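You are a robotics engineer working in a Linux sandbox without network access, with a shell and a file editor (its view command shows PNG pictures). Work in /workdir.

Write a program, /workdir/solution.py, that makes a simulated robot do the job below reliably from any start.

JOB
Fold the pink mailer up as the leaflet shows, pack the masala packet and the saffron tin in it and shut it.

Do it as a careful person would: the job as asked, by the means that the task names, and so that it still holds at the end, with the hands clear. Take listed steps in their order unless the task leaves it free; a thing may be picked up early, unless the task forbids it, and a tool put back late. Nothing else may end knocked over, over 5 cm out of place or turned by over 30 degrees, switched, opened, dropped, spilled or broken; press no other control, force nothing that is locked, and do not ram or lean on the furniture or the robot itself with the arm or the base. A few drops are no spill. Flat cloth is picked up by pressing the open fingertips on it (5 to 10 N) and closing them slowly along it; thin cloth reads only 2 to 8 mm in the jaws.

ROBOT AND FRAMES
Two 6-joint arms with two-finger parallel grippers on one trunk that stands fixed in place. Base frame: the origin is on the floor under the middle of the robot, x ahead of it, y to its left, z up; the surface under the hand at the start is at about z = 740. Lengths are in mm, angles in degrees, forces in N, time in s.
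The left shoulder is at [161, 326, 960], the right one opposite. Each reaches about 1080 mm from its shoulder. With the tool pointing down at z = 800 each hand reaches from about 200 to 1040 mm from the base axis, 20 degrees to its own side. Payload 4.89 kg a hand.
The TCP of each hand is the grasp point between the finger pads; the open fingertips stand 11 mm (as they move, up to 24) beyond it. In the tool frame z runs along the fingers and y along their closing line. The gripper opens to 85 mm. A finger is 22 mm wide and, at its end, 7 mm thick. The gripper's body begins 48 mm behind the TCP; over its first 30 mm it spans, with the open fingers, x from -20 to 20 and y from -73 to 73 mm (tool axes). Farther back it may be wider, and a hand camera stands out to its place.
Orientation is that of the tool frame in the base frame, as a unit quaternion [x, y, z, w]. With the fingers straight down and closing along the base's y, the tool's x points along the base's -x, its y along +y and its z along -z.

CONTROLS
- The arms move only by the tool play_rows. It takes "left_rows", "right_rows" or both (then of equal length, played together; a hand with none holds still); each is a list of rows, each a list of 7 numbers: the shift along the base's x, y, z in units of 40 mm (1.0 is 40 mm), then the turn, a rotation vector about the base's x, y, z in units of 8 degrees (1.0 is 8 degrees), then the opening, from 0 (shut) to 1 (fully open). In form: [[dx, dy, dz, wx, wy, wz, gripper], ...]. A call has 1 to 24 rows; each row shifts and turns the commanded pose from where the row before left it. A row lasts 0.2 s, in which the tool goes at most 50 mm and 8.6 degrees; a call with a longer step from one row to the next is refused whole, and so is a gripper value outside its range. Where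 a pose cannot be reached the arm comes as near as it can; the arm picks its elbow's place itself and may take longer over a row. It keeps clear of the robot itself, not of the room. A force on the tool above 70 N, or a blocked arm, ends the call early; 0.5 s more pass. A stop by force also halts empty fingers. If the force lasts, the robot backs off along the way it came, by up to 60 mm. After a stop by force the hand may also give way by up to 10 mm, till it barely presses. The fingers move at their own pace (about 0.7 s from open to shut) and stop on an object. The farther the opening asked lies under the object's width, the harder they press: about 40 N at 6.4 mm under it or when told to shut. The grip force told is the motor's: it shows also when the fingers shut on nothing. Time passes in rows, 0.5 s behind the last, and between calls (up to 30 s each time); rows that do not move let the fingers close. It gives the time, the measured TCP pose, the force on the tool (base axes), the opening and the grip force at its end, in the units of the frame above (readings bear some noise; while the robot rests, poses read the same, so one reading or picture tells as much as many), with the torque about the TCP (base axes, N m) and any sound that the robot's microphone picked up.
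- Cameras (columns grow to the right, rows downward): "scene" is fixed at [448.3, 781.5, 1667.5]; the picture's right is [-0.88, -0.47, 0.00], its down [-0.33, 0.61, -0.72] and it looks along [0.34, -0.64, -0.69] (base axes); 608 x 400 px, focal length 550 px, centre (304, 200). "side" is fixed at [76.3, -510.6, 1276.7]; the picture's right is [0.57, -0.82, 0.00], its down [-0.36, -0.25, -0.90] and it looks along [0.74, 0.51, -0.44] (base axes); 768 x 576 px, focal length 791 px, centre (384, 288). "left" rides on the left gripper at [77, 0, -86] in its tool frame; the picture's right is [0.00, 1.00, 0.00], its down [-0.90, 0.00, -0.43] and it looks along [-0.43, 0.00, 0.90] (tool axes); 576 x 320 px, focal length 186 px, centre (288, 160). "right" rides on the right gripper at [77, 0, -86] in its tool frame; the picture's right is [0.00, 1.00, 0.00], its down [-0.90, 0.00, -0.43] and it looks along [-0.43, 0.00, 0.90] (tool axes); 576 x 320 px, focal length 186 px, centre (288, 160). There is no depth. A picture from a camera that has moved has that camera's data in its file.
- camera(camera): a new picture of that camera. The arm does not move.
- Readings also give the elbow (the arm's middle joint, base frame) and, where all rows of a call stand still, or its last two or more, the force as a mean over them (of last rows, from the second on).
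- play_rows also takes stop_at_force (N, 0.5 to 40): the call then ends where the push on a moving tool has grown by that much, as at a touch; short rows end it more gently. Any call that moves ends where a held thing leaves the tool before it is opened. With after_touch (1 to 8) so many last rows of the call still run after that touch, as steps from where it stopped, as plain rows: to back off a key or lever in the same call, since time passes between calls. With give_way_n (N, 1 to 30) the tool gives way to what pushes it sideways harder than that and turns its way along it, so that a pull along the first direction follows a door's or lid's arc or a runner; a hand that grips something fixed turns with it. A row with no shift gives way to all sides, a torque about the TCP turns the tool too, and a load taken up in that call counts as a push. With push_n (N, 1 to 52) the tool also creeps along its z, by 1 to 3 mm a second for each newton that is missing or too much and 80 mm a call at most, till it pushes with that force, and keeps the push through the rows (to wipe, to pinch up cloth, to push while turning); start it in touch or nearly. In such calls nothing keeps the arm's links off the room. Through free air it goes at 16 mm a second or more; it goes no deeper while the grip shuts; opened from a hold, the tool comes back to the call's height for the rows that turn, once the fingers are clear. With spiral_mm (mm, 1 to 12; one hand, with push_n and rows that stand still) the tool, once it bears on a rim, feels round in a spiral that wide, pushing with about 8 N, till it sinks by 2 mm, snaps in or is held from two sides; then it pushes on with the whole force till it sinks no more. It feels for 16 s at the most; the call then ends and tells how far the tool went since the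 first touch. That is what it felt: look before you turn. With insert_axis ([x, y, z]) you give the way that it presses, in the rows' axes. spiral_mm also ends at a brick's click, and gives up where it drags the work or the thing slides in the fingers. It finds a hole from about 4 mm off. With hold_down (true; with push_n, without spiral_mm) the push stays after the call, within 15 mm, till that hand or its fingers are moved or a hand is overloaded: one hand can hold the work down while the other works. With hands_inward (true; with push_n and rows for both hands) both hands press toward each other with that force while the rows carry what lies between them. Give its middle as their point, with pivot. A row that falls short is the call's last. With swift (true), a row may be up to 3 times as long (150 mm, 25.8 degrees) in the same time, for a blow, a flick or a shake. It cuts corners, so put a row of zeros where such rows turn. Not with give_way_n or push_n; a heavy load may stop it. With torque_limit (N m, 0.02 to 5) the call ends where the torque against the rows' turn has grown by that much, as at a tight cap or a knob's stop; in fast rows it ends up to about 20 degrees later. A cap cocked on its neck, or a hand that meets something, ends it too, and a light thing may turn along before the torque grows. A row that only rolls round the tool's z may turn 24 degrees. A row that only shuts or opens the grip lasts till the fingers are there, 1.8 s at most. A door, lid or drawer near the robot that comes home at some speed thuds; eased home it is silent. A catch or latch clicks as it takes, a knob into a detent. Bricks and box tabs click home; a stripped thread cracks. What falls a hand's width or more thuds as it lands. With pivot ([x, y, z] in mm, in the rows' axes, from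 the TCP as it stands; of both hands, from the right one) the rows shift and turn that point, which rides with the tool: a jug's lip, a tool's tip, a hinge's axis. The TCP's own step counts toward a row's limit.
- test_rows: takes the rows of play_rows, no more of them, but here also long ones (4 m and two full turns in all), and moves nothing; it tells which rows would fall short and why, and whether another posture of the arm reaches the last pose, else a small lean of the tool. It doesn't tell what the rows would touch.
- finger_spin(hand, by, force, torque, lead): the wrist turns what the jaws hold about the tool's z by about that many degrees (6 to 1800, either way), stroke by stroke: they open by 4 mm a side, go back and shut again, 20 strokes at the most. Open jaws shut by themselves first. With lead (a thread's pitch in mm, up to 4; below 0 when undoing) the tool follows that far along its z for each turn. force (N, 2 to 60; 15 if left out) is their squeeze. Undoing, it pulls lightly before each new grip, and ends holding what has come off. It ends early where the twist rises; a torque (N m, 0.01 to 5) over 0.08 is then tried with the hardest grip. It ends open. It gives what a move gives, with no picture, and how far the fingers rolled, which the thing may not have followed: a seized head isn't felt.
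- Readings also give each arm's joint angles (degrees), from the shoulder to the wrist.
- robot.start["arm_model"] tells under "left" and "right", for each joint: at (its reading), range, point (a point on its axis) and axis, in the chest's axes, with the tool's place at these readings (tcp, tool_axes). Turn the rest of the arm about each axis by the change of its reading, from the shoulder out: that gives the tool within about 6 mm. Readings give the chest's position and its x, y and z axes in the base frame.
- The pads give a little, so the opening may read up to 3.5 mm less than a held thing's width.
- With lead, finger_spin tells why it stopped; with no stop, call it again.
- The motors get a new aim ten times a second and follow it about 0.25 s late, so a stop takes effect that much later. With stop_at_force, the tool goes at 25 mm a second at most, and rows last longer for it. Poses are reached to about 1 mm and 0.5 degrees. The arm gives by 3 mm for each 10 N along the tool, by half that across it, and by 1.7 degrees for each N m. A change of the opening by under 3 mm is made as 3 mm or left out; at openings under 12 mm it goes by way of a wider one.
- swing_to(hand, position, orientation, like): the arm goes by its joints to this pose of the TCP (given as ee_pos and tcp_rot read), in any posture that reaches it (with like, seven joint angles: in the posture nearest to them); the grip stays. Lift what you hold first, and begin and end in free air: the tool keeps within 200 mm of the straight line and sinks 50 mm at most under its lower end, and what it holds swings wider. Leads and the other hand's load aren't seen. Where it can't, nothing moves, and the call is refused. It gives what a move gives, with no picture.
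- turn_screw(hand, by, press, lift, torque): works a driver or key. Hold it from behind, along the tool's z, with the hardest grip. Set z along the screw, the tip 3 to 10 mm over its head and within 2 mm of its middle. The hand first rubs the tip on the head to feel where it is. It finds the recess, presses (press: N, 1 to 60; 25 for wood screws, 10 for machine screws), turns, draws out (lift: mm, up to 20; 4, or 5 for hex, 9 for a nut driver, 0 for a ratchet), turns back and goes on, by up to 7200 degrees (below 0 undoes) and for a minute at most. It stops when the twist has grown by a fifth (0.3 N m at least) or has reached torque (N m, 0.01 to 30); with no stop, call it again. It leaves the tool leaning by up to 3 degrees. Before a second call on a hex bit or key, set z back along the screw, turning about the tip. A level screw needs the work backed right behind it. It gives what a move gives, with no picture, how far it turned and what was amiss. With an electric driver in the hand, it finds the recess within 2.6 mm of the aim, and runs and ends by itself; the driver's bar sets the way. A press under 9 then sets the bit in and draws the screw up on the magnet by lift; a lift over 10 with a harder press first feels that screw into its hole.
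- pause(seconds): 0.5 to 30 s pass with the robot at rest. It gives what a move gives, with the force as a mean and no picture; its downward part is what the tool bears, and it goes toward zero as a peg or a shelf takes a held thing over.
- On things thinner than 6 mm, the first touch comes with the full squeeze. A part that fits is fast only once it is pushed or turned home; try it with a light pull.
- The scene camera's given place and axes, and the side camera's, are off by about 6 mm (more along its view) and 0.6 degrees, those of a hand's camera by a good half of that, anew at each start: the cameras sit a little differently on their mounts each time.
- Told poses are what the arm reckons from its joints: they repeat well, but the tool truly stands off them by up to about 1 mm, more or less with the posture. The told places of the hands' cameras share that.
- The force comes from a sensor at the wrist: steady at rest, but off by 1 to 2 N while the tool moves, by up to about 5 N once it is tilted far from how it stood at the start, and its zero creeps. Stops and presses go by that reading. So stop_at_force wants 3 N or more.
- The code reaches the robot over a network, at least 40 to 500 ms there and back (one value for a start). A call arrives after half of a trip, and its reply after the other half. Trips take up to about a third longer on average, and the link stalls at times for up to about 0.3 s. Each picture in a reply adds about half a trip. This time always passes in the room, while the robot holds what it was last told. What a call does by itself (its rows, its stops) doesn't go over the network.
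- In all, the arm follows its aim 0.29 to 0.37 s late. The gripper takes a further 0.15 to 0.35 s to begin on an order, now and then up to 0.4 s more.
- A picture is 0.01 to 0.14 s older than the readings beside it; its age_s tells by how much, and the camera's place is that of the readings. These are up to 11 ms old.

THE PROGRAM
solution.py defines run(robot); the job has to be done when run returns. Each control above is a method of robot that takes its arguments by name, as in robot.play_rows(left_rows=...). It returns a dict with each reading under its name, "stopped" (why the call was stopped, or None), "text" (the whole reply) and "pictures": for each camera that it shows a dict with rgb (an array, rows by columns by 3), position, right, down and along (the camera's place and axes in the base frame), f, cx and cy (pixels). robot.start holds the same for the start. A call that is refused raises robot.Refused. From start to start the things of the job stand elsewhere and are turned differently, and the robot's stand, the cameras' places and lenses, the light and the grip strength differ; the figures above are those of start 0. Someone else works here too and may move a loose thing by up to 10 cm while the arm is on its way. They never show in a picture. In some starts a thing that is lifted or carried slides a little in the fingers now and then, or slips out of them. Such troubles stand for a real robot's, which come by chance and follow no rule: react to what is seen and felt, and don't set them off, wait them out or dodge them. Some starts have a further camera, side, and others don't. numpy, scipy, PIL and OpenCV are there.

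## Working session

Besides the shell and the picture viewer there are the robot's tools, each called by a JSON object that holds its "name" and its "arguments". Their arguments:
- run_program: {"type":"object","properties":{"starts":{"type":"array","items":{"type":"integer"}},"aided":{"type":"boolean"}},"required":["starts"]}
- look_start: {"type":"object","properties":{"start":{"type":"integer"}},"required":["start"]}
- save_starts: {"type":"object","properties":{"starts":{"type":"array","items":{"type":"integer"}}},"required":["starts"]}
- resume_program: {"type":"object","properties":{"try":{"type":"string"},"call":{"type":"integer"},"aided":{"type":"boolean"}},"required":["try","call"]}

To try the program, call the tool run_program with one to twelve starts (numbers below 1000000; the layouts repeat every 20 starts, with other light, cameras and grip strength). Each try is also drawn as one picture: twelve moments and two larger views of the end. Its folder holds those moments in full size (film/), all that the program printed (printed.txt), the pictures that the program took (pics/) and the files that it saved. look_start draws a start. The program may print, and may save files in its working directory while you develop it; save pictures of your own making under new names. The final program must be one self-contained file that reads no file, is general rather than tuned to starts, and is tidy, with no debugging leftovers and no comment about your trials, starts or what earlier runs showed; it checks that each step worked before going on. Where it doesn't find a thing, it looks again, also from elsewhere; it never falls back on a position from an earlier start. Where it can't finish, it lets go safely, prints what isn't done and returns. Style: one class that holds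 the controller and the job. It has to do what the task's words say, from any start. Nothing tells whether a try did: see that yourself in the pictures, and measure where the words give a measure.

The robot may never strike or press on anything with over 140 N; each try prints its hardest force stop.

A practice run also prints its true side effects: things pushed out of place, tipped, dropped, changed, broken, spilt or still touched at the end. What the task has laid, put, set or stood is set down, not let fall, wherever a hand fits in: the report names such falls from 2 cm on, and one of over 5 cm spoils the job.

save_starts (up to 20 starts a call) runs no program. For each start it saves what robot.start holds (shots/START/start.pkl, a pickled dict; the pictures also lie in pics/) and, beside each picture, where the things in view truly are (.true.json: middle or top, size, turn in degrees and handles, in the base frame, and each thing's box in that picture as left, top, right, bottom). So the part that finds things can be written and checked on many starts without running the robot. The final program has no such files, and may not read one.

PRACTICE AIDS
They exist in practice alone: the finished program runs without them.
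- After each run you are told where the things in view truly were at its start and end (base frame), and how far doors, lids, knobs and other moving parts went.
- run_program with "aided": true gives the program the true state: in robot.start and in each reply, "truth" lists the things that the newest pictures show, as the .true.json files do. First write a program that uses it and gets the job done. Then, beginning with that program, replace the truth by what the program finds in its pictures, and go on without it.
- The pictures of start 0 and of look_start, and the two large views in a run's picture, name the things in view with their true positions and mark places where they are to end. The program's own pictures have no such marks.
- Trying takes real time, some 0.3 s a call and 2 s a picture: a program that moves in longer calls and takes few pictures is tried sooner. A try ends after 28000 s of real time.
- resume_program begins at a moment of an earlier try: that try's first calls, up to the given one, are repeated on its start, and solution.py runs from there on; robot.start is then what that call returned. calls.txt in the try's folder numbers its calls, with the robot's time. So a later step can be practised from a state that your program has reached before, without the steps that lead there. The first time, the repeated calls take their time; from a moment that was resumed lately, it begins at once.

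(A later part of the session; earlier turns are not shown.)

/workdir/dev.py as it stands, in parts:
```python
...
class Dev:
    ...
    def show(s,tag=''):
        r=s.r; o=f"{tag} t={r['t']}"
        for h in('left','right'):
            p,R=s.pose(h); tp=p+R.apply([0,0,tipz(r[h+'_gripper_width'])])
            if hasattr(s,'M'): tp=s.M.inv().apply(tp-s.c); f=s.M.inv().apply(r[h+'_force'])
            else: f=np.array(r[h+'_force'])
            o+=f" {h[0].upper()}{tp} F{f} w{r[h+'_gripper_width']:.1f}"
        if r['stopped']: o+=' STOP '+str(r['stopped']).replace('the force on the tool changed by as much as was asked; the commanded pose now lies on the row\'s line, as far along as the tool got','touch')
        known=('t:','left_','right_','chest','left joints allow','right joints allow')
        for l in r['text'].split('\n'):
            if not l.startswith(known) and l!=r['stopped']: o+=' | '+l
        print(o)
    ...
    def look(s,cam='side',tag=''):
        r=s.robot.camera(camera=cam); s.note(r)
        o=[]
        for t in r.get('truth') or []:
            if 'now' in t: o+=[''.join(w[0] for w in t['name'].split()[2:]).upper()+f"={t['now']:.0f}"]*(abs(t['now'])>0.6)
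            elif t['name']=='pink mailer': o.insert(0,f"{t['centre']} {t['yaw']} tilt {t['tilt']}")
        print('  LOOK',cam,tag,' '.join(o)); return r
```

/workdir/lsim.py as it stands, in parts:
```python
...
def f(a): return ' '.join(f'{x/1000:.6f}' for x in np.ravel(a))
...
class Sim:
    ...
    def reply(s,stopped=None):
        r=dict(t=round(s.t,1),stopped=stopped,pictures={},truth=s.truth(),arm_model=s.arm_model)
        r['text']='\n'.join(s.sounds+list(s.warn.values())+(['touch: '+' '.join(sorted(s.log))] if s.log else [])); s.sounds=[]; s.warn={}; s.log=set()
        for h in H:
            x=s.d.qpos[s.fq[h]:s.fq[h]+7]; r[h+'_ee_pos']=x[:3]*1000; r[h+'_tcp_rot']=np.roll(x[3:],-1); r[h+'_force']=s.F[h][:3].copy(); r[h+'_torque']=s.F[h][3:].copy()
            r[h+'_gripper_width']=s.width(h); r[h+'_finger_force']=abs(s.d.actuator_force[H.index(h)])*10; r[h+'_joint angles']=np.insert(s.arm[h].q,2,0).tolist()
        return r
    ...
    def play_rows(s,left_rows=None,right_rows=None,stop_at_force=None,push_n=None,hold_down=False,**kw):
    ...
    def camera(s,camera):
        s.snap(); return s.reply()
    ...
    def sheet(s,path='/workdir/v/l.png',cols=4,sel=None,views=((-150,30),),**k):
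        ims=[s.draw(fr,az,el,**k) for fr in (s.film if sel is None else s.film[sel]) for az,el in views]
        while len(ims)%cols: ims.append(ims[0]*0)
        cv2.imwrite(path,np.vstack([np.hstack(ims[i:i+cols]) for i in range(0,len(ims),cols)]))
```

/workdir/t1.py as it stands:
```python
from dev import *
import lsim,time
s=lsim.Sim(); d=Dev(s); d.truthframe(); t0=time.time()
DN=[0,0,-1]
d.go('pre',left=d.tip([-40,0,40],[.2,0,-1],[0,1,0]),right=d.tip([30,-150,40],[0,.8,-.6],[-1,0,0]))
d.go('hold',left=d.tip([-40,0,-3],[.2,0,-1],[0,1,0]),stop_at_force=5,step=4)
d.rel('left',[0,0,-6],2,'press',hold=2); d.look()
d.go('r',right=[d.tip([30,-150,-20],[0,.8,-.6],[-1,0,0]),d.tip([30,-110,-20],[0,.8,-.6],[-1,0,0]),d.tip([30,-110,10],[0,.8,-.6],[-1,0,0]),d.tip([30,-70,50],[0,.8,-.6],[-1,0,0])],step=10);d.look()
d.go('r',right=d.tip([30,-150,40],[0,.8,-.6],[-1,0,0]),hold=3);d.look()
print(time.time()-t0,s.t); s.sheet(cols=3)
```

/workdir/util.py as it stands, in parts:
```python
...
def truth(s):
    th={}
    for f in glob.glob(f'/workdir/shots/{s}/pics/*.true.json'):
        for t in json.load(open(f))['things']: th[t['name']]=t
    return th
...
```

```bash
cd /workdir && cat lsim.py && cat util.py && cat kin.py && cat sheet.py
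```

```text
import numpy as np, mujoco, cv2, pickle, os
from scipy.spatial.transform import Rotation as Rot
from scipy.spatial import ConvexHull
from kin import Arm
H=('left','right')
def panels():
    P={'base':(None,None,None,[(-88,-54),(88,-54),(88,54),(-88,54)],0),
       'front wall':('base',(0,-54),(-1,0),[(-85,-54),(85,-54),(85,-118),(-85,-118)],170),
       'back wall':('base',(0,54),(1,0),[(-85,54),(85,54),(85,119),(-85,119)],170),
       'lid':('back wall',(0,119),(1,0),[(-77,119),(77,119),(77,223.6),(-77,223.6)],154),
       'tuck flap':('lid',(0,223.6),(1,0),[(-73,223.6),(73,223.6),(73,265),(68,277),(56,281.6),(-56,281.6),(-68,277),(-73,265)],146)}
    for n,s in(('left',-1),('right',1)):
        m=lambda L:[(s*a,b) for a,b in L]
        P[n+' front ear']=('front wall',(s*85,-87),(0,-s),m([(85,-57),(135,-57),(135,-101),(112,-115),(85,-117)]),60)
        P[n+' back ear']=('back wall',(s*85,87),(0,-s),m([(85,57),(135,57),(135,101),(112,115),(85,117)]),60)
        P[n+' outer wall']=('base',(s*88.2,0),(0,-s),m([(88.2,-54),(153.2,-54),(153.2,54),(88.2,54)]),108)
        P[n+' wall top']=(n+' outer wall',(s*153.2,0),(0,-s),m([(153.2,-52),(160.1,-52),(160.1,52),(153.2,52)]),104)
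        P[n+' inner wall']=(n+' wall top',(s*160.1,0),(0,-s),m([(160.1,-51.5),(222,-49),(222,49),(160.1,51.5)]),103)
        P[n+' lid wing']=('lid',(s*77,170),(0,-s),m([(77,121),(90,123),(104,131),(120,147),(133,167),(133,196),(77,218)]),97)
    return P
def f(a): return ' '.join(f'{x/1000:.6f}' for x in np.ravel(a))
def prism(poly,x0,x1): return [(x,a,b) for a,b in poly for x in(x0,x1)]
def cyl(r,z0,z1,n=12): return [(r*np.cos(t),r*np.sin(t),z) for t in np.arange(n)*2*np.pi/n for z in(z0,z1)]
def box(x0,x1,y0,y1,z0,z1): return [(x,y,z) for x in(x0,x1) for y in(y0,y1) for z in(z0,z1)]
class Refused(Exception): pass
class Sim:
    Refused=Refused
    def __init__(s,c=(640,0),yaw=-90,edge=615,mu=0.4,mup=0.7,muc=0.4,angles=None,items=None,k=1.0):
        s.meshes=[]; s.P=panels(); s.edge=edge; s.k=k
        def mesh(name,pts,col,extra=''):
            s.meshes.append((name,np.array(pts,float),col)); return f'<geom name="{name}" type="mesh" mesh="{name}" {extra}/>'
        def body(n):
            par,piv,ax,poly,L=s.P[n]; o=np.array([*piv,0] if par else [0,0,0.])
            po=np.array([*s.P[par][1],0] if par and s.P[par][1] else [0,0,0.])
            g=mesh(n,[(a-o[0],b-o[1],z) for a,b in poly for z in(-1.5,1.5)],(190,170,240),f'density="150" friction="{muc}"')
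            j=f'<joint name="{n}" axis="{ax[0]} {ax[1]} 0" range="-60 {100 if "wall top" in n else 178}" armature="2e-5" damping="{L*3e-5}" frictionloss="{L*1e-4*k}" solimpfriction="0.99 0.999 0.001"/>' if par else '<freejoint name="mailer"/>'
            pos=f(o-po) if par else f([c[0],c[1],741.5]); e='' if par else f'euler="0 0 {yaw}"'
            return f'<body name="{n}" pos="{pos}" {e}>{j}{g}'+''.join(body(k) for k in s.P if s.P[k][0]==n)+'</body>'
        X=body('base'); eq='';act='';ex=''
        for n in H: ex+=f'<exclude body1="{n} inner wall" body2="{n} outer wall"/>'
        ex=''
        for i,h in enumerate(H):
            a=f'contype="{2<<i}" conaffinity="{1|(4>>i)}" priority="1" friction="{mup}" mass="0.01"'; G=(70,70,70) if i else (110,90,60)
            b=mesh(h+':body',cyl(37.5,-150,-93),G,a)+mesh(h+':palm',prism([(-42,-95),(42,-95),(42,-80),(20,-50),(-20,-50),(-42,-80)],-15,15),G,a)
            b+=mesh(h+':cam',box(65,97,-14,14,-112,-82),G,a)+mesh(h+':stalk',[(37,y,z) for y in(-5,5) for z in(-126,-116)]+[(70,y,z) for y in(-5,5) for z in(-110,-100)],G,a)+mesh(h+':box',box(-53,-32,-20,20,-118,-82),G,a)+mesh(h+':wrist',cyl(40,-290,-150),(170,170,170),a)
            for sg in(1,-1):
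                m=lambda L:[(sg*p,q) for p,q in L]; t=f'{h}:{"P" if sg>0 else "N"}'
                J=lambda n:f'<joint name="{t}{n}" axis="{sg} 0 0" armature="0.001" damping="0.02"/>'
                b+=f'<body pos="{f([0,sg*13.2,-77.5])}">{J("1")}'+mesh(t+'link',prism(m([(-5,4),(4,-5),(42,40),(33,49)]),-19.5,19.5),G,a)
                b+=f'<body pos="{f([0,sg*37,44])}">{J("2")}'+mesh(t+'pad',prism(m([(-7.5,7),(0,7),(0,44.5),(-7.5,44.5)]),-11,11),(150,150,150),a)
                b+=mesh(t+'fol',prism(m([(-5,-3),(-5,5),(20,-12),(24,-6)]),-13.5,13.5)+prism(m([(-1,39),(5,39)]),-7.5,7.5),G,a)+'</body></body>'
                b+=f'<body pos="{f([0,sg*30.6,-83.5])}">{J("3")}<inertial pos="0 0 0" mass="0.01" diaginertia="1e-5 1e-5 1e-5"/><body pos="{f([0,sg*31.5,-4.1])}">{J("4")}'+mesh(t+'coup',prism(m([(-6,-5),(6,-6),(12,52),(0,52)]),-14,14),G,a)+'</body></body>'
                eq+=f'<joint joint1="{t}2" joint2="{t}1" polycoef="0 -1 0 0 0" solimp="0.99 0.999 0.001"/><joint joint1="{t}3" joint2="{t}1"/><joint joint1="{t}4" joint2="{t}1" polycoef="0 0.025 0 0 0"/>'
            eq+=f'<joint joint1="{h}:N1" joint2="{h}:P1" solimp="0.99 0.999 0.001"/>'
            act+=f'<position joint="{h}:P1" kp="70" kv="1" forcerange="-4 4"/>'
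            X+=f'<body name="{h}" gravcomp="1"><freejoint name="{h}"/><inertial pos="0 0 0" mass="2" diaginertia="0.01 0.01 0.01"/>{b}</body>'
        X+=mesh('table',box(edge,edge+700,-700,700,715,740),(110,170,210),f'friction="{mu}" priority="1"').replace('type="mesh" mesh="table"',f'type="box" size="0.35 0.7 0.0125" pos="{f([edge+350,0,727.5])}"')
        items=items or [(850,380,20),(850,-380,0)]
        X+=f'<body name="masala packet" pos="{f([*items[0][:2],749.5])}" euler="0 0 {items[0][2]}"><freejoint name="masala packet"/>'+mesh('packet',box(-44,44,-25,25,-9.5,9.5),(30,60,200),'mass="0.055" friction="0.4"')+'</body>'
        X+=f'<body name="saffron tin" pos="{f([*items[1][:2],749.5])}"><freejoint name="saffron tin"/>'+mesh('tin',cyl(25,-9.5,9.5,24),(130,30,100),'mass="0.02" friction="0.4"')+'</body>'
        A=''.join(f'<mesh name="{n}" vertex="{f(p)}"/>' for n,p,_ in s.meshes)
        s.m=mujoco.MjModel.from_xml_string(f'<mujoco><option timestep="0.001" cone="elliptic" impratio="10" integrator="implicitfast"/><default><geom solref="0.003 1" solimp="0.97 0.995 0.001"/><equality solref="0.003 1"/></default><asset>{A}</asset><worldbody>{X}</worldbody><contact>{ex}</contact><equality>{eq}</equality><actuator>{act}</actuator></mujoco>')
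        s.d=mujoco.MjData(s.m); m=s.m
        s.names=[n for n in s.P if n!='base']; s.jid=np.array([m.joint(n).id for n in s.names]); s.qa=m.jnt_qposadr[s.jid]
        s.L=np.array([s.P[n][4] for n in s.names])*k; s.mx=np.zeros(len(s.names)); s.lock=np.zeros(len(s.names),bool)
        st=pickle.load(open('/workdir/shots/4/start.pkl','rb')); s.arm={h:Arm(st['arm_model'][h]) for h in H}
        s.cmd={h:[np.array([560,330*(1-2*i),1040.]),Rot.from_quat([0,1,0,0]),85.] for i,h in enumerate(H)}; s.w={h:85. for h in H}
        s.bid={h:m.body(h).id for h in H}; s.fq={h:m.joint(h).qposadr[0] for h in H}; s.fv={h:m.joint(h).dofadr[0] for h in H}
        for h in H:
            s.d.qpos[s.fq[h]:s.fq[h]+7]=[*s.cmd[h][0]/1000,0,0,1,0]; s.arm[h].q=s.arm[h].ik(s.cmd[h][0],s.cmd[h][1].as_matrix())[0]
        for n,(mx,now) in (angles or {}).items(): i=s.names.index(n); s.mx[i]=mx; s.d.qpos[s.qa[i]]=np.radians(now)
        s.F={h:np.zeros(6) for h in H}; s.t=0; s.film=[]; s.log=set(); s.sounds=[]; s.warn={}; s.arm_model=st['arm_model']
        s.hull=[(m.geom(n).bodyid[0],p/1000,ConvexHull(p),col) for n,p,col in s.meshes]
        s.run({},0.2); s.start=s.reply()
    def creases(s):
        th=np.degrees(s.d.qpos[s.qa]); s.mx=np.maximum(s.mx,th); mx=np.maximum(s.mx,11)
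        rest=np.interp(mx,[11,14,31,57,85,100,126,180],[0,2,12,27,43,51,66,96]); M=np.interp(mx,[11,20,40],[1.2e-3,1.15e-3,0.84e-3])*s.L
        k=M/np.radians(mx-rest)
        for n in H:
            i,j,l=[s.names.index(n+x) for x in(' outer wall',' wall top',' inner wall')]
            if not s.lock[l] and th[j]+th[l]>176 and abs(th[i]-90)<5: s.lock[[i,j,l]]=True; s.sounds.append('click')
        rest[s.lock]=90; k[s.lock]=8
        s.m.jnt_stiffness[s.jid]=k; s.m.qpos_spring[s.qa]=np.radians(rest)
    def run(s,new,T):
        n=int(round(T/0.004)); old={h:list(s.cmd[h]) for h in H}; d=s.d
        for h in new: s.cmd[h]=new[h]
        Q={h:(np.roll(old[h][1].as_quat(),1),np.roll(s.cmd[h][1].as_quat(),1)) for h in H}; e=np.zeros(3); Rm=np.zeros(9)
        for i in range(n):
            a=(i+1)/n
            for k,h in enumerate(H):
                p=(old[h][0]*(1-a)+s.cmd[h][0]*a)/1000; q0,q1=Q[h]; q=q0*(1-a)+q1*a*np.sign(q0@q1); q/=np.linalg.norm(q)
                x=d.qpos[s.fq[h]:s.fq[h]+7]; v=d.qvel[s.fv[h]:s.fv[h]+6]; mujoco.mju_subQuat(e,q,x[3:]); mujoco.mju_quat2Mat(Rm,x[3:]); R=Rm.reshape(3,3)
                dp=p-x[:3]; z=R[:,2]; Fs=5500*dp-2200*z*(z@dp); vc=(s.cmd[h][0]-old[h][0])/1000/T
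                d.xfrc_applied[s.bid[h],:3]=Fs+150*(vc-v[:3])+[0,0,9.81*0.1]; d.xfrc_applied[s.bid[h],3:]=R@(34*e-1.0*v[3:])
                s.F[h]=0.9*s.F[h]+0.1*np.r_[-(Fs+150*(vc-v[:3])),-R@(34*e)]
                s.w[h]+=np.clip(s.cmd[h][2]-s.w[h],-0.5,0.5); d.ctrl[k]=np.arcsin(37/57.5)-np.arcsin((s.w[h]/2-5.7)/57.5)
            s.creases(); mujoco.mj_step(s.m,d,4)
            if i%5==0:
                for g1,g2 in set(zip(d.contact.geom1,d.contact.geom2)):
                    a_,b_=s.m.geom(g1).name,s.m.geom(g2).name
                    if ':' in b_: a_,b_=b_,a_
                    if ':' in a_: s.log.add(a_[0].upper()+a_[a_.index(':'):]+'>'+(b_ if ':' in b_ or ' ' not in b_ else ''.join(w[0] for w in b_.split()).upper()))
        s.t+=T
    def width(s,h): return max(0,2*(5.7+57.5*np.sin(np.arcsin(37/57.5)-s.d.qpos[s.m.joint(h+':P1').qposadr[0]])))
    def angles(s): return dict(zip(s.names,np.degrees(s.d.qpos[s.qa])))
    def truth(s):
        out=[]
        for n,b in(('pink mailer','base'),('masala packet',)*2,('saffron tin',)*2):
            b=s.d.body(b); R=b.xmat.reshape(3,3); out.append(dict(name=n,centre=np.round(b.xpos*1000,1).tolist(),yaw=round(np.degrees(np.arctan2(R[1,0],R[0,0])),1),tilt=round(np.degrees(np.arccos(min(1,R[2,2]))))))
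        return out+[dict(name='pink mailer '+n,now=a) for n,a in s.angles().items()]
    def reply(s,stopped=None):
        r=dict(t=round(s.t,1),stopped=stopped,pictures={},truth=s.truth(),arm_model=s.arm_model)
        r['text']='\n'.join(s.sounds+list(s.warn.values())+(['touch: '+' '.join(sorted(s.log))] if s.log else [])); s.sounds=[]; s.warn={}; s.log=set()
        for h in H:
            x=s.d.qpos[s.fq[h]:s.fq[h]+7]; r[h+'_ee_pos']=x[:3]*1000; r[h+'_tcp_rot']=np.roll(x[3:],-1); r[h+'_force']=s.F[h][:3].copy(); r[h+'_torque']=s.F[h][3:].copy()
            r[h+'_gripper_width']=s.width(h); r[h+'_finger_force']=abs(s.d.actuator_force[H.index(h)])*10; r[h+'_joint angles']=np.insert(s.arm[h].q,2,0).tolist()
        return r
    def check(s,new):
        for h in new:
            a=s.arm[h]; q,e=a.ik(new[h][0],new[h][1].as_matrix())
            if e>1: s.warn[h+'ik']=f'!!{h} UNREACH e={e:.0f} q={q.round()}'
            elif np.abs(q-a.q).max()>25: s.warn[h+'j']=f'!{h} fast joint {np.abs(q-a.q).max():.0f} q={q.round()}'
            elif q[2]<20: s.warn[h+'r']=f'!{h} elbow {q[2]:.0f}'
            a.q=q
        C={h:[(n,np.linspace(a,b,8),r) for n,a,b,r in s.arm[h].caps()] for h in H}
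        for n,A,r in C['left']:
            for k,B,q in C['right']:
                g=np.linalg.norm(A[:,None]-B,axis=2).min()-r-q
                if g<15: s.warn['arms']=f'!!arms {n}-{k} gap {g:.0f}'
        for h in H:
            for n,A,r in C[h]:
                g=np.hypot(np.maximum(0,s.edge-A[:,0]),np.maximum(0,A[:,2]-740)).min()-r
                if g<15: s.warn[h+'t']=f'!!{h} {n}-table gap {g:.0f}'
    def play_rows(s,left_rows=None,right_rows=None,stop_at_force=None,push_n=None,hold_down=False,**kw):
        rows={h:r for h,r in zip(H,(left_rows,right_rows)) if r is not None}; F0={h:s.F[h][:3].copy() for h in H}; stopped=None
        for i in range(len(next(iter(rows.values())))):
            R={h:np.array(rows[h][i],float) for h in rows}
            assert all(np.linalg.norm(r[:3])*40<=50.01 and np.linalg.norm(r[3:6])*8<=8.61 and 0<=r[6]<=1 for r in R.values()) and i<24
            L=max(np.linalg.norm(r[:3])*40 for r in R.values()); k=max(1,int(np.ceil(L/0.5))) if stop_at_force else 1
            for j in range(k):
                new={h:[s.cmd[h][0]+r[:3]*40/k,Rot.from_rotvec(np.radians(r[3:6]*8/k))*s.cmd[h][1],r[6]*85] for h,r in R.items()}
                still=all(not r[:6].any() for r in R.values()); T=max(0.2/k,0.02)
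                if still: T=max(T,max(abs(new[h][2]-s.w[h]) for h in R)/125+0.05)
                s.run(new,T)
                if stop_at_force and any(np.linalg.norm(s.F[h][:3]-F0[h])>stop_at_force for h in rows):
                    stopped='touch'
                    for h in rows: s.cmd[h][0]=s.d.qpos[s.fq[h]:s.fq[h]+3]*1000 if np.linalg.norm(F0[h])<2 else s.cmd[h][0]
                    break
            s.check(new)
            if max(np.linalg.norm(s.F[h][:3]) for h in H)>70: stopped='force over 70'
            if stopped: break
        s.run({},0.3); return s.reply(stopped)
    def pause(s,seconds): s.run({},min(seconds,1)); return s.reply()
    def camera(s,camera):
        s.snap(); return s.reply()
    def snap(s,tag=''): s.film.append((tag,s.d.xpos.copy(),s.d.xmat.copy(),{h:s.arm[h].caps() for h in H}))
    def draw(s,fr,az=-150,el=30,W=400,span=520,c=None):
        tag,xp,xm,caps=fr; c=np.array(c if c is not None else xp[s.m.body('base').id]*1000+[20,0,60]); Hh=W*3//4
        e=np.array([np.cos(np.radians(az))*np.cos(np.radians(el)),np.sin(np.radians(az))*np.cos(np.radians(el)),np.sin(np.radians(el))])
        r=np.cross([0,0,1],e); r/=np.linalg.norm(r); dn=np.cross(r,e); k=W/span
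        im=np.full((Hh,W,3),245,np.uint8); Z=np.full((Hh,W),-1e9); ys,xs=np.mgrid[:Hh,:W]
        for b,p,hl,col in s.hull:
            R=xm[b].reshape(3,3); V=(p@R.T+xp[b])*1000-c; S=np.c_[V@r*k+W/2,V@dn*k+Hh/2,V@e]
            for tri,eq in zip(hl.simplices,hl.equations):
                n=R@eq[:3]
                if n@e<0.02: continue
                t=S[tri]; x0,y0=np.maximum(np.floor(t[:,:2].min(0)).astype(int),0); x1,y1=np.minimum(np.ceil(t[:,:2].max(0)).astype(int)+1,[W,Hh])
                if x1<=x0 or y1<=y0: continue
                mk=np.zeros((y1-y0,x1-x0),np.uint8); cv2.fillConvexPoly(mk,np.round((t[:,:2]-[x0,y0])*16).astype(np.int32),1,shift=4)
                z=np.clip(t[0,2]-((xs[y0:y1,x0:x1]-t[0,0])*(n@r)+(ys[y0:y1,x0:x1]-t[0,1])*(n@dn))/k/(n@e),t[:,2].min(),t[:,2].max())
                ok=(mk>0)&(z>Z[y0:y1,x0:x1]); Z[y0:y1,x0:x1][ok]=z[ok]; im[y0:y1,x0:x1][ok]=np.array(col)*(0.68+0.32*(n@[-0.5,0.3,0.81]))
        cv2.putText(im,tag,(3,14),0,0.5,(0,0,200),1); return im
    def sheet(s,path='/workdir/v/l.png',cols=4,sel=None,views=((-150,30),),**k):
        ims=[s.draw(fr,az,el,**k) for fr in (s.film if sel is None else s.film[sel]) for az,el in views]
        while len(ims)%cols: ims.append(ims[0]*0)
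        cv2.imwrite(path,np.vstack([np.hstack(ims[i:i+cols]) for i in range(0,len(ims),cols)]))
import pickle,json,glob,numpy as np,cv2
def load(s): return pickle.load(open(f'/workdir/shots/{s}/start.pkl','rb'))
def truth(s):
    th={}
    for f in glob.glob(f'/workdir/shots/{s}/pics/*.true.json'):
        for t in json.load(open(f))['things']: th[t['name']]=t
    return th
def ray(p,u,v):
    d=np.array(p['along'])+np.array(p['right'])*(u-p['cx'])/p['f']+np.array(p['down'])*(v-p['cy'])/p['f']
    return d
def onz(p,u,v,z):
    d=ray(p,u,v); o=np.array(p['position']); return o+d*(z-o[2])/d[2]
def proj(p,X):
    X=np.asarray(X,float)-np.array(p['position'])
    z=X@np.array(p['along'])
    return np.stack([p['cx']+p['f']*(X@np.array(p['right']))/z,p['cy']+p['f']*(X@np.array(p['down']))/z],-1)
def loadpic(path):
    p=json.load(open(path.replace('.png','.json'))); p['rgb']=cv2.imread(path)[:,:,::-1].copy(); return p
def ortho(p,c,ax,ay,w,h,res):
    xs=(np.arange(w)-w/2)*res; ys=(np.arange(h)-h/2)*res
    X=np.asarray(c)+xs[None,:,None]*np.asarray(ax)+ys[:,None,None]*np.asarray(ay)
    uv=(proj(p,X)-0.5).astype(np.float32)
    return cv2.remap(p['rgb'],uv[...,0],uv[...,1],cv2.INTER_CUBIC)
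import numpy as np, pickle
from scipy.spatial.transform import Rotation as Rot
def rod(a,t):
    K=np.array([[0,-a[2],a[1]],[a[2],0,-a[0]],[-a[1],a[0],0]]); return np.eye(3)+np.sin(t)*K+(1-np.cos(t))*K@K
class Arm:
    def __init__(s,m):
        k=[0,1,3,4,5,6]; o=np.array([0,0,960.])
        s.at=np.array(m['at'])[k]; s.rng=np.array(m['range'])[k]; s.pt=np.array(m['point'])[k]+o
        s.ax=np.array(m['axis'])[k]; s.ax/=np.linalg.norm(s.ax,axis=1)[:,None]
        s.tcp=np.array(m['tcp'])+o; s.R0=Rot.from_matrix(np.array(m['tool_axes']).T).as_matrix(); s.q=s.at.copy()
    def fk(s,q):
        R=np.eye(3); t=np.zeros(3); P=[];A=[]
        for i in range(6):
            P.append(R@s.pt[i]+t); A.append(R@s.ax[i])
            r=rod(s.ax[i],np.radians(q[i]-s.at[i])); t=t+R@(s.pt[i]-r@s.pt[i]); R=R@r
        return R@s.tcp+t,R@s.R0,np.array(P),np.array(A)
    def ik(s,p,R,q=None,it=30):
        q=(s.q if q is None else q).copy()
        for _ in range(it):
            t,Rt,P,A=s.fk(q); e=np.r_[p-t,200*Rot.from_matrix(R@Rt.T).as_rotvec()]
            if np.linalg.norm(e)<0.05: break
            J=np.vstack([np.cross(A,t-P).T,200*A.T])
            dq=np.degrees(np.linalg.solve(J.T@J+25*np.eye(6),J.T@e)); dq*=min(1,15/np.abs(dq).max())
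            q=np.clip(q+dq,s.rng[:,0],s.rng[:,1])
        return q,np.linalg.norm(e)
    def caps(s,q=None):
        t,R,P,A=s.fk(s.q if q is None else q); z=R[:,2]
        w=t-242*z; d=P[4]-P[3]; d/=np.linalg.norm(d); e=w-P[4]; e/=np.linalg.norm(e)
        return [('upper',P[1],P[2]+(P[1]-s.pt[0]*[1,1,0]-[0,0,960])*0.95,55),('fore',P[2],P[3],42),('w1',P[3]-10*d,P[3]+120*d,42),('w2',P[4]-10*e,w,42),('w3',w-20*z,w+100*z,40)]
import sys,glob,cv2,numpy as np,os,json
from util import *
# usage: sheet.py run cam [cols] [x y z radius] [first last]
run=sys.argv[1]
d=sorted(glob.glob('/workdir/runs/*'))[-1] if run=='last' else glob.glob(f'/workdir/runs/{run}*')[0]
cams=sys.argv[2].split(','); cols=int(sys.argv[3]) if len(sys.argv)>3 else 4
fs=sorted(f for c in cams for f in glob.glob(f'{d}/pics/*_{c}.png'))
if len(sys.argv)>9: fs=[f for f in fs if int(sys.argv[8])<=int(os.path.basename(f).split('_')[0])<=int(sys.argv[9])]
W=min(640,1600//cols); H=W*3//4
ims=[]
for f in fs:
    p=loadpic(f); im=p['rgb'][:,:,::-1]
    if len(sys.argv)>7 and ('side' in f or 'scene' in f):
        X=np.array(list(map(float,sys.argv[4:7]))); c=proj(p,X); r=float(sys.argv[7])*p['f']/np.linalg.norm(X-p['position']); k=W/2/r
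        im=cv2.warpAffine(im,np.array([[k,0,W/2-k*c[0]],[0,k,H/2-k*c[1]]]),(W,H),flags=cv2.INTER_CUBIC)
    else:
        k=min(W/im.shape[1],H/im.shape[0]); t=cv2.resize(im,None,fx=k,fy=k,interpolation=cv2.INTER_AREA); im=np.zeros((H,W,3),np.uint8); im[:t.shape[0],:t.shape[1]]=t[:H,:W]
    im=im.copy(); cv2.putText(im,os.path.basename(f)[:-4],(3,16),0,0.55,(0,0,255),2); ims.append(im)
while len(ims)%cols: ims.append(ims[0]*0)
cv2.imwrite('/workdir/v/s.png',np.vstack([np.hstack(ims[i:i+cols]) for i in range(0,len(ims),cols)]))
print(d,len(fs))
```

```bash
cd /workdir && sed -i "s/\*(abs(t\['now'\])>0.6)/*int(abs(t['now'])>0.6)/" dev.py && python3 t1.py
```

```text
pre t=2.9 L[-40.  -0.  40.] F[0. 0. 0.] w0.0 R[  30. -150.   40.] F[-0. -0. -0.] w0.0 | 
hold t=5.1 L[-40.   -0.    5.2] F[-0.   0.   0.2] w0.0 R[  30. -150.   40.] F[ 0. -0. -0.] w0.0 STOP touch | touch: L:Npad>base L:Ppad>base
press t=6.2 L[-40.2  -0.    5.1] F[ 1.8 -0.  20. ] w0.0 R[  30. -150.   40.] F[ 0. -0. -0.] w0.0 | touch: L:Npad>base L:Ppad>base
  LOOK side  [640.0, 0.1, 741.6] -90.0 tilt 0
r t=10.5 L[-40.4   0.2   5.1] F[ 0.4  0.9 19.9] w0.0 R[ 29.8 -70.7  50.2] F[-0.9 -2.5  0.4] w0.1 | touch: L:Npad>base L:Ppad>base R:Npad>FW R:Ppad>FW
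  LOOK side  [640.4, 0.3, 741.6] -89.8 tilt 0 FW=81
r t=12.0 L[-40.5   0.1   5.1] F[ 0.2  0.3 19.9] w0.0 R[  30.2 -149.3   39.8] F[ 0.  0. -0.] w0.0 | touch: L:Npad>base L:Ppad>base R:Npad>FW R:Ppad>FW
  LOOK side  [640.3, 0.3, 741.6] -89.8 tilt 0 FW=42
1.6950445175170898 11.974999999999998
```

View /workdir/start0/pics/000_side.png

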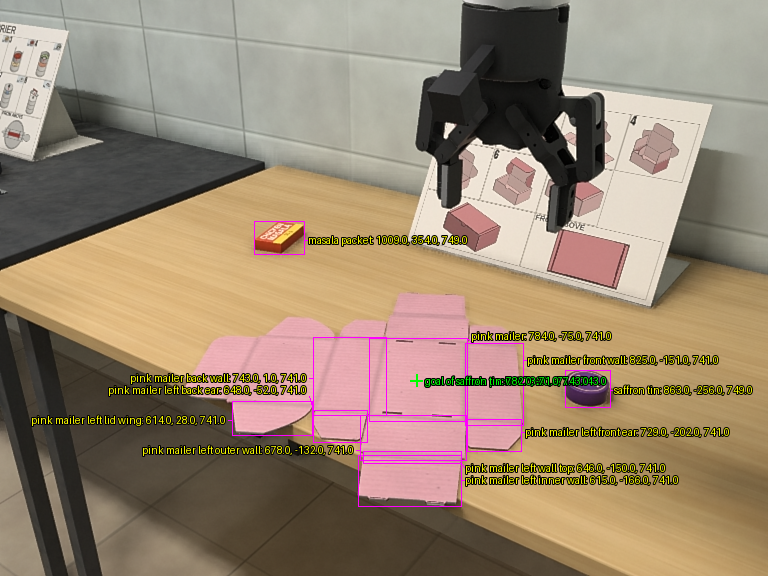

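View /workdir/v/l.png

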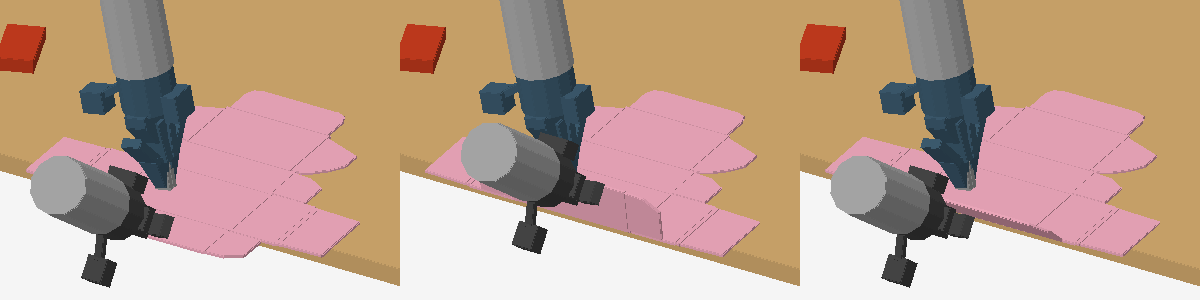

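```bash
cd /workdir && cat > job.py <<'EOF'
import numpy as np
from scipy.spatial.transform import Rotation as Rot

HANDS = ("left", "right")
HAND = {-1: "left", 1: "right"}
TABLE = 740.0
CARD = 3.0
FRONT = (0, -1, 0)


def sin(a): return np.sin(np.radians(a))
def cos(a): return np.cos(np.radians(a))
def unit(v): return np.asarray(v, float) / np.linalg.norm(v)
def about_z(a): return Rot.from_euler("z", a, degrees=True)
def wrap(a): return (a + 180) % 360 - 180
def reach(opening):
    return np.sqrt(57.5 ** 2 - (opening / 2 - 5.7) ** 2) - 33.0


class Job:
    def __init__(self, robot):
        self.robot = robot
        self.reply = robot.start
        self.aim = {}
        for hand in HANDS:
            self.sync(hand, min(85.0, self.reply[hand + "_gripper_width"]))
        self.origin, self.yaw = np.array([0.0, 0.0, TABLE]), -90.0

    def note(self, *a): pass

    # ---- motion
    def sync(self, hand, opening=None):
        self.aim[hand] = (np.array(self.reply[hand + "_ee_pos"], float), Rot.from_quat(self.reply[hand + "_tcp_rot"]),
                          self.aim[hand][2] if opening is None else opening)

    def move(self, ways, step=45.0, turn=8.0, rest=0, **options):
        ways = {h: w if isinstance(w, list) else [w] for h, w in ways.items()}
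        rows = {h: [] for h in ways}
        for i in range(max(map(len, ways.values()))):
            legs = {}
            for hand, way in ways.items():
                goal, last = way[min(i, len(way) - 1)], self.aim[hand]
                legs[hand] = (goal[0] - last[0], np.degrees((goal[1] * last[1].inv()).as_rotvec()), goal[2])
                self.aim[hand] = goal
            n = max(int(np.ceil(max(np.linalg.norm(d) / step, np.linalg.norm(w) / turn, 0.01))) for d, w, _ in legs.values())
            for hand, (d, w, opening) in legs.items():
                rows[hand] += [[*map(float, d / 40 / n), *map(float, w / 8 / n), float(opening / 85)]] * n
        for r in rows.values():
            r += [[0.0] * 6 + r[-1][6:]] * rest
        count = len(next(iter(rows.values())))
        for i in range(0, count, 24):
            self.reply = self.robot.play_rows(**{h + "_rows": r[i:i + 24] for h, r in rows.items()}, **options)
            self.note("move")
            if self.reply["stopped"]:
                for hand in ways:
                    self.sync(hand)
                return False
        return True

    def grip(self, hand, opening, rest=1):
        self.move({hand: (*self.aim[hand][:2], opening)}, rest=rest)

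    def shifted(self, hand, by, opening=None):
        p, R, w = self.aim[hand]
        return p + about_z(self.yaw).apply(by), R, w if opening is None else opening

    def world(self, p):
        return self.origin + about_z(self.yaw).apply(p)

    def pose(self, p, along=(0, 0, -1), camera=FRONT, opening=0.0, toward=None, finger=None):
        """Tool pose with the fingertips at the mailer point p."""
        z = unit(along)
        x = unit(camera - z * np.dot(camera, z))
        axes = np.column_stack([x, np.cross(z, x), z])
        tip = np.array([0.0, 0.0, reach(opening)])
        half = 7.5
        if finger is not None:
            tip[1], half = np.sign(axes[:, 1] @ finger) * (opening / 2 + 3.75), 3.75
        if toward is not None:
            d = axes.T @ unit(toward)
            tip[:2] += np.clip(d[:2] * 8, -1, 1) * (11, half)
        R = about_z(self.yaw) * Rot.from_matrix(axes)
        return self.world(p) - R.apply(tip), R, opening

    def over(self, pose, height):
        return pose[0] + (0, 0, height), pose[1], pose[2]

    def pressing(self, pose, force):
        z = pose[1].apply((0, 0, 1))
        return pose[0] + force * (np.array([0, 0, -0.27]) - 0.15 * z * z[2]), pose[1], pose[2]

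    def pin(self, side, u, v, lean):
        return self.pose((u, v, CARD), (-side * sin(lean), 0, -cos(lean)), toward=(0, 0, -1))

    def hold(self, side, u, v, lean, force=20.0, height=25):
        spot = self.pin(side, u, v, lean)
        self.move({HAND[side]: self.over(spot, height)})
        self.move({HAND[side]: [self.over(spot, 3), self.pressing(spot, force)]}, step=8, rest=1)

    def release(self, side, height):
        hand = HAND[side]
        self.move({hand: [self.shifted(hand, (0, 0, 12)), self.shifted(hand, (0, 0, height))]})

    # ---- folding
    def front_push(self, hinge_v, radius, angle, pitch):
        out, normal = np.array([0, -cos(angle), sin(angle)]), np.array([0, sin(angle), cos(angle)])
        p = np.array([32, hinge_v, CARD / 2]) + radius * out - CARD / 2 * normal
        return self.pose(p, (0, sin(pitch), -cos(pitch)), toward=normal)

    def raise_back(self):
        under = self.front_push(54, 158, -10, 55)
        wait = (under[0] + about_z(self.yaw).apply((0, -35, 0)), *under[1:])
        self.move({"left": self.over(self.pin(-1, -30, 84, 10), 60), "right": self.over(wait, 90)})
        self.hold(-1, -30, 84, 10)
        self.move({"right": [wait, under]})
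        self.move({"right": [self.front_push(54, 158, a, 55) for a in range(0, 51, 5)]}, step=15)
        self.note("look", "tilted")
        self.move({"right": [self.front_push(54, 158, a, 55) for a in (40, 30, 20, 10, 0, -10)]}, step=25)
        self.note("look", "back pre-lifted")
        self.release(-1, 50)
        self.hold(-1, -25, 15, 10, 24, height=45)
        self.move({"right": [self.front_push(-54, 50, a, 55) for a in range(-20, 71, 10)]}, step=10)
        self.note("look", "front 70")
        self.move({"right": [self.front_push(-54, 50, a, 55) for a in (50, 30, 10)] + [wait, self.over(wait, 130)]})
        self.note("look", "front rest")

    def rod(self, angle, radius=202, u=48):
        out, normal = np.array([0, cos(angle), sin(angle)]), np.array([0, -sin(angle), cos(angle)])
        p = np.array([u, 54, CARD / 2]) + radius * out - 10 * normal
        return self.pose(p, (-cos(30), 0, -sin(30)), camera=(0, 0, 1))

    def fold_back(self):
        ready = self.rod(9, u=150)
        self.release(-1, 50)
        self.move({"left": self.over(self.pin(-1, -148, 15, 38), 45), "right": self.over(ready, 130)})
        self.hold(-1, -148, 15, 38)
        self.move({"right": [ready, self.rod(9)]})
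        self.note("look", "rod under")
        self.move({"right": [self.rod(a) for a in range(15, 91, 5)]}, step=30)
        self.note("look", "back 90")
        self.move({"right": [self.rod(a) for a in range(95, 166, 5)]}, step=30)
        self.note("look", "back over")
        self.move({"right": [self.rod(a) for a in range(155, 69, -10)] + [self.rod(70, u=190)]})
        self.note("look", "back rest")

    def fold_front(self):
        under = self.front_push(-54, 50, 5, 55)
        wait = (under[0] + about_z(self.yaw).apply((0, -35, 0)), *under[1:])
        self.move({"right": [self.pose((200, -120, 180)), self.over(wait, 90), wait, under]})
        way = [self.front_push(-54, 48, a, np.interp(a, (60, 150), (55, 15))) for a in range(20, 161, 10)]
        self.move({"right": way}, step=12)
        self.note("look", "front over")
        self.move({"right": way[-2:3:-2] + [self.over(wait, 40), self.over(wait, 120)]})
        self.note("look", "front rest")

    def ear_push(self, side, end, angle, radius=37, height=24):
        out, normal = np.array([side * cos(angle), -end * sin(angle), 0]), np.array([-side * sin(angle), -end * cos(angle), 0])
        p = np.array([side * 85, end * 56, height]) + radius * out - CARD / 2 * normal
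        return self.pose(p, (-side * cos(35), 0, -sin(35)), toward=normal)

    def fold_ears(self, side):
        hand = HAND[side]
        far = lambda v, z: self.pose((side * 165, v, z), (-side * cos(35), 0, -sin(35)))
        self.move({hand: [far(90, 140), far(90, 20)]})
        self.move({hand: [self.ear_push(side, 1, a) for a in range(-30, 171, 10)]}, step=12)
        self.note("look", "back ear over")
        self.move({hand: [self.ear_push(side, 1, a) for a in range(150, 49, -20)] + [far(0, 20), far(-90, 20)]})
        self.move({hand: [self.ear_push(side, -1, a) for a in range(-30, 171, 10)]}, step=12)
        self.note("look", "front ear over")
        self.move({hand: [self.ear_push(side, -1, a) for a in range(150, 49, -20)] + [far(-20, 20), far(-20, 110)]})
        self.note("look", "ears rest")
EOF
cat > dbg.py <<'EOF'
import numpy as np, job
from job import *
np.set_printoptions(precision=1,suppress=True,linewidth=220)
class Dbg(job.Job):
    cams=('side',); quiet=False
    def __init__(s,robot):
        super().__init__(robot); s.th={}; s.eat(robot.start); s.n=0; s.extra=[]
    def eat(s,r):
        for t in r.get('truth') or []: s.th[t['name']]=t
    def truthframe(s):
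        m=s.th['pink mailer']; s.origin=np.array([*m['centre'][:2],TABLE]); s.yaw=m['yaw']
    def state(s):
        r=s.reply; o=''; M=about_z(s.yaw).inv()
        for h in HANDS:
            R=Rot.from_quat(r[h+'_tcp_rot']); tp=M.apply(np.array(r[h+'_ee_pos'])+R.apply([0,0,reach(r[h+'_gripper_width'])])-s.origin); f=M.apply(r[h+'_force'])
            o+=f" {h[0].upper()}({tp[0]:.0f},{tp[1]:.0f},{tp[2]:.1f}) F({f[0]:.1f},{f[1]:.1f},{f[2]:.1f}) w{r[h+'_gripper_width']:.1f}"
        return o
    def note(s,kind,tag='',cams=None):
        r=s.reply
        if kind=='move':
            s.n+=1; o=''
            if r['stopped']: o+=' STOP '+str(r['stopped'])[:90]
            for l in r['text'].split('\n'):
                if l and not l.startswith(('t:','left_','right_','chest','left joints allow','right joints allow')) and l!=r['stopped']:
                    if l.startswith('touch: '): s.extra+=[x for x in l[7:].split() if x not in s.extra]
                    else: o+=' | '+l[:150]
            if o or not s.quiet: print(f"{s.n} t={r['t']}"+s.state()+o)
        if kind=='look':
            seen={}
            for cam in cams or s.cams:
                r=s.robot.camera(camera=cam); s.n+=1; s.eat(r)
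                for t in r.get('truth') or []: seen[t['name']]=t
            if hasattr(s.robot,'film'): s.robot.film[-1]=(tag,)+s.robot.film[-1][1:]
            o=[]
            for t in seen.values():
                if 'now' in t:
                    if abs(t['now'])>1.5: o.append(''.join(w[0] for w in t['name'].split()[2:]).upper()+f"={t['now']:.0f}")
                elif t['name']=='pink mailer':
                    d=about_z(-s.yaw).apply(np.array(t['centre'])-s.origin); o.insert(0,f"d({d[0]:.1f},{d[1]:.1f},{d[2]:.1f}) {wrap(t['yaw']-s.yaw):.1f}deg tilt {t['tilt']}")
            print(f' #{s.n} [{tag}]',' '.join(o),s.state() if s.quiet else '',' '.join(x.replace('pad','') for x in s.extra)); s.extra=[]
EOF
cat > t2.py <<'EOF'
from dbg import *
import lsim,time
s=lsim.Sim(c=(635,0)); d=Dbg(s); d.quiet=True; d.truthframe(); t0=time.time()
d.raise_back(); d.fold_back(); d.fold_front(); d.fold_ears(1)
print(time.time()-t0,s.t); s.sheet(cols=4)
EOF
python3 t2.py
```

```text
 #6 [tilted] d(-0.2,18.7,42.4) -0.1deg tilt 49 FW=2 BW=49  L(-23,84,4.1) F(-0.3,-0.0,27.1) w0.0 R(32,-55,112.5) F(-0.5,-1.0,-0.4) w0.0 L:P>BW R:N>FW R:P>FW
 #8 [back pre-lifted] d(-0.4,2.6,18.5) -0.1deg tilt 18 BW=18  L(-23,84,4.1) F(-0.7,-0.3,26.9) w0.0 R(32,-108,-36.4) F(0.0,-0.0,0.0) w0.0 L:P>BW R:N>FW R:P>FW
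 #13 [front 70] d(-0.4,-0.5,1.6) -0.1deg tilt 0 FW=70 BW=18  L(-18,15,4.1) F(-0.2,0.4,32.6) w0.0 R(32,-80,39.2) F(0.0,-3.0,0.4) w0.0 L:P>BW L:P>base R:N>FW R:P>FW
 #15 [front rest] d(-0.5,-0.5,1.6) -0.1deg tilt 0 FW=35 BW=19  L(-18,15,4.1) F(-0.3,0.2,32.6) w0.0 R(32,-143,93.6) F(-0.0,0.0,-0.0) w0.0 L:P>base R:N>FW R:P>FW
 #21 [rod under] d(-0.4,-0.5,1.5) -0.1deg tilt 0 FW=34 BW=20  L(-142,15,6.9) F(-0.5,-0.0,25.0) w0.0 R(48,255,23.2) F(0.0,-0.0,0.0) w0.0 L:P>base L:P>LOW
 #23 [back 90] d(-0.8,-3.1,8.6) -1.0deg tilt 5 FW=34 BW=87 L=6 TF=2 LBE=-3 LOW=5  L(-142,15,6.8) F(-0.1,-0.8,24.8) w0.0 R(48,64,203.6) F(0.7,0.7,0.3) w0.0 L:P>LOW R:Nfol>TF
 #25 [back over] d(-1.0,-7.9,1.5) -2.8deg tilt 0 FW=34 BW=129 L=50 TF=2  L(-142,15,6.9) F(-0.2,-0.4,25.0) w0.0 R(48,-138,63.7) F(0.0,0.2,0.9) w0.0 L:P>LOW R:Nfol>TF R:N>TF R:P>TF
 #27 [back rest] d(-1.0,-8.0,1.5) -2.8deg tilt 0 FW=34 BW=72 L=24  L(-142,15,6.9) F(-0.1,-0.1,24.9) w0.0 R(190,132,187.9) F(-0.0,0.0,-0.0) w0.0 L:P>LOW R:Nfol>TF R:N>TF R:P>TF
 #30 [front over] d(-0.9,22.4,1.5) 8.5deg tilt 0 FW=135 BW=69 L=23 LFE=-4 RFE=-4  L(-142,15,6.9) F(-1.5,2.3,24.8) w0.0 R(32,-18,20.8) F(-0.6,-6.0,11.2) w0.0 L:P>LOW R:N>FW R:P>FW
 #32 [front rest] d(-1.0,23.9,1.5) 9.1deg tilt 0 FW=74 BW=69 L=23  L(-142,15,6.9) F(-0.5,0.3,24.9) w0.0 R(32,-145,115.4) F(-0.0,0.0,-0.0) w0.0 L:P>LOW R:P>FW
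 #36 [back ear over] d(-1.0,23.7,1.5) 9.1deg tilt 0 FW=71 BW=69 L=23  L(-142,15,6.9) F(-0.2,-0.0,25.0) w0.0 R(52,37,19.1) F(0.0,0.0,0.0) w0.0 L:P>LOW
 #40 [front ear over] d(-15.8,36.6,1.5) 14.0deg tilt 0 FW=76 BW=69 L=23  L(-143,15,7.0) F(-3.7,0.3,24.7) w0.0 R(52,-37,19.1) F(0.0,-0.0,0.0) w0.0 L:P>LOW R:N>RFE R:Pfol>RFE R:Plink>RFE R:P>FW R:P>RFE
 #42 [ears rest] d(-15.8,36.8,1.5) 14.1deg tilt 0 FW=75 BW=69 L=23  L(-142,15,6.9) F(-1.6,0.0,24.9) w0.0 R(165,-20,110.0) F(-0.0,0.0,-0.0) w0.0 L:P>LOW R:Plink>RFE
10.957432270050049 67.10000000000035
```

```bash
cd /workdir && python3 - <<'EOF'
import re
s=open('job.py').read()
s=s.replace('''FRONT = (0, -1, 0)
''','''FRONT = (0, -1, 0)
MIDDLE = np.array([0.0, 70.0, 0.0])
DRAG_SPOTS = np.array([(s * u, v, 0.0) for s in (-1, 1) for u, v in (
    (55, -25), (55, 25), (50, -86), (50, 86), (120, -25), (120, 25), (191, -22), (191, 22),
    (45, 145), (45, 195), (40, 252), (102, 178), (108, 84), (108, -84))])
''')
s=s.replace('''    # ---- folding
''','''    # ---- placing the blank
    def feel_edge(self, hand, y, guess):
        R = Rot.from_euler("y", 180 - 25, degrees=True)
        corner = R.apply((-11, 0, reach(0)))
        at = lambda x, z: (np.array([x, y, z]) - corner, R, 0.0)
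        self.move({hand: [at(guess - 30, TABLE + 90), at(guess - 30, TABLE - 12)]}, rest=1)
        touched = not self.move({hand: at(guess + 170, TABLE - 12)}, step=10, stop_at_force=4)
        x = self.aim[hand][0][0] + corner[0]
        self.move({hand: [at(x - 25, TABLE - 12), at(x - 25, TABLE + 120)]})
        return x if touched else None

    def stroke(self, middle, yaw):
        """Plan a two-handed slide of the flat blank that brings its middle and its yaw to these values."""
        start = self.world(MIDDLE)
        turn = wrap(yaw - self.yaw)
        share = np.linspace(0, 1, max(2, int(abs(turn) / 5) + 2))
        tracks = np.array([start + k * (middle - start) + about_z(self.yaw + k * turn).apply(DRAG_SPOTS - MIDDLE) for k in share])
        usable = (tracks[..., 0].min(0) > self.edge + 28) & (tracks[..., 0].max(0) < self.edge + 330)
        gap = (tracks[:, :, None, 1] - tracks[:, None, :, 1]).min(0)
        score = np.where(usable[:, None] & usable[None], gap, 0)
        a, b = np.unravel_index(score.argmax(), score.shape)
        if score[a, b] < 170:
            return None
        return {hand: [(tracks[i, j] + (0, 0, CARD + reach(0)), about_z((k - 0.5) * turn) * Rot.from_quat((0, 1, 0, 0)), 0.0)
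                       for i, k in enumerate(share)] for hand, j in (("left", a), ("right", b))}

    def slide(self, ways, force=12.0, step=20):
        self.move({h: self.over(w[0], 40) for h, w in ways.items()})
        self.move({h: [self.over(w[0], 3), self.pressing(w[0], force)] for h, w in ways.items()}, step=20, rest=1)
        self.move({h: [self.pressing(p, force) for p in w[1:]] for h, w in ways.items()}, step=step, rest=1)
        self.move({h: [self.over(w[-1], 8), self.over(w[-1], 60)] for h, w in ways.items()})

    def place_blank(self):
        for _ in range(8):
            self.find_blank()
            goal = np.array([self.edge + 20, 0, TABLE])
            turn = wrap(-90 - self.yaw)
            if abs(turn) < 2 and abs(self.origin[0] - goal[0]) < 4 and abs(self.origin[1]) < 25:
                return
            ways = self.stroke(goal + about_z(-90).apply(MIDDLE), -90) if abs(turn) < 50 else None
            for most in (90, 70, 50, 30, 0):
                ways = ways or self.stroke(np.array([self.edge + 140, 0, TABLE]), self.yaw + np.clip(turn, -most, most))
            self.slide(ways)

    # ---- folding
''')
open('job.py','w').write(s)
s=open('dbg.py').read()
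s=s.replace('''    def state(s):''','''    def find_blank(s):
        s.note('look','blank'); s.truthframe(); print('   blank',s.origin,s.yaw)
    def state(s):''')
open('dbg.py','w').write(s)
EOF
cat > solution.py <<'EOF'
import sys; sys.path.insert(0,'/workdir')
from dbg import *
def run(robot):
    d=Dbg(robot); d.truthframe()
    d.edge=d.feel_edge('right',-380,590); print('edge',d.edge)
    d.place_blank()
    d.quiet=True
    d.raise_back(); d.fold_back()
EOF
python3 - <<'EOF'
from util import *
for s in range(20):
    t=truth(s); print(s,[round(x) for x in t['pink mailer']['centre'][:2]],t['pink mailer']['yaw'],[round(x) for x in t['masala packet']['centre'][:2]],[round(x) for x in t['saffron tin']['centre'][:2]])
EOF
```

```text
0 [784, -75] 28.0 [1009, 354] [863, -256]
1 [719, 15] -112.0 [824, 294] [733, -262]
2 [786, -184] -12.0 [796, 249] [815, -430]
3 [848, 31] 50.0 [753, 338] [815, -307]
4 [734, -31] -73.0 [805, 284] [905, -335]
5 [806, 127] 176.0 [646, 343] [632, -144]
6 [744, 56] -123.0 [719, 286] [838, -333]
7 [859, 27] 57.0 [817, 444] [888, -304]
8 [728, 59] -81.0 [708, 436] [791, -247]
9 [730, -14] -113.0 [890, 203] [682, -319]
10 [744, -82] -112.0 [812, 245] [727, -380]
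11 [819, -128] 32.0 [998, 270] [915, -359]
12 [743, 6] -120.0 [795, 307] [808, -295]
13 [744, -123] -66.0 [672, 368] [707, -341]
14 [817, -49] 131.0 [792, 262] [868, -378]
15 [765, 0] -62.0 [925, 355] [729, -289]
16 [735, 29] -69.0 [851, 347] [782, -314]
17 [746, -22] -115.0 [736, 315] [823, -350]
18 [805, 92] 151.0 [837, 305] [829, -378]
19 [738, 51] -103.0 [955, 361] [786, -242]
```

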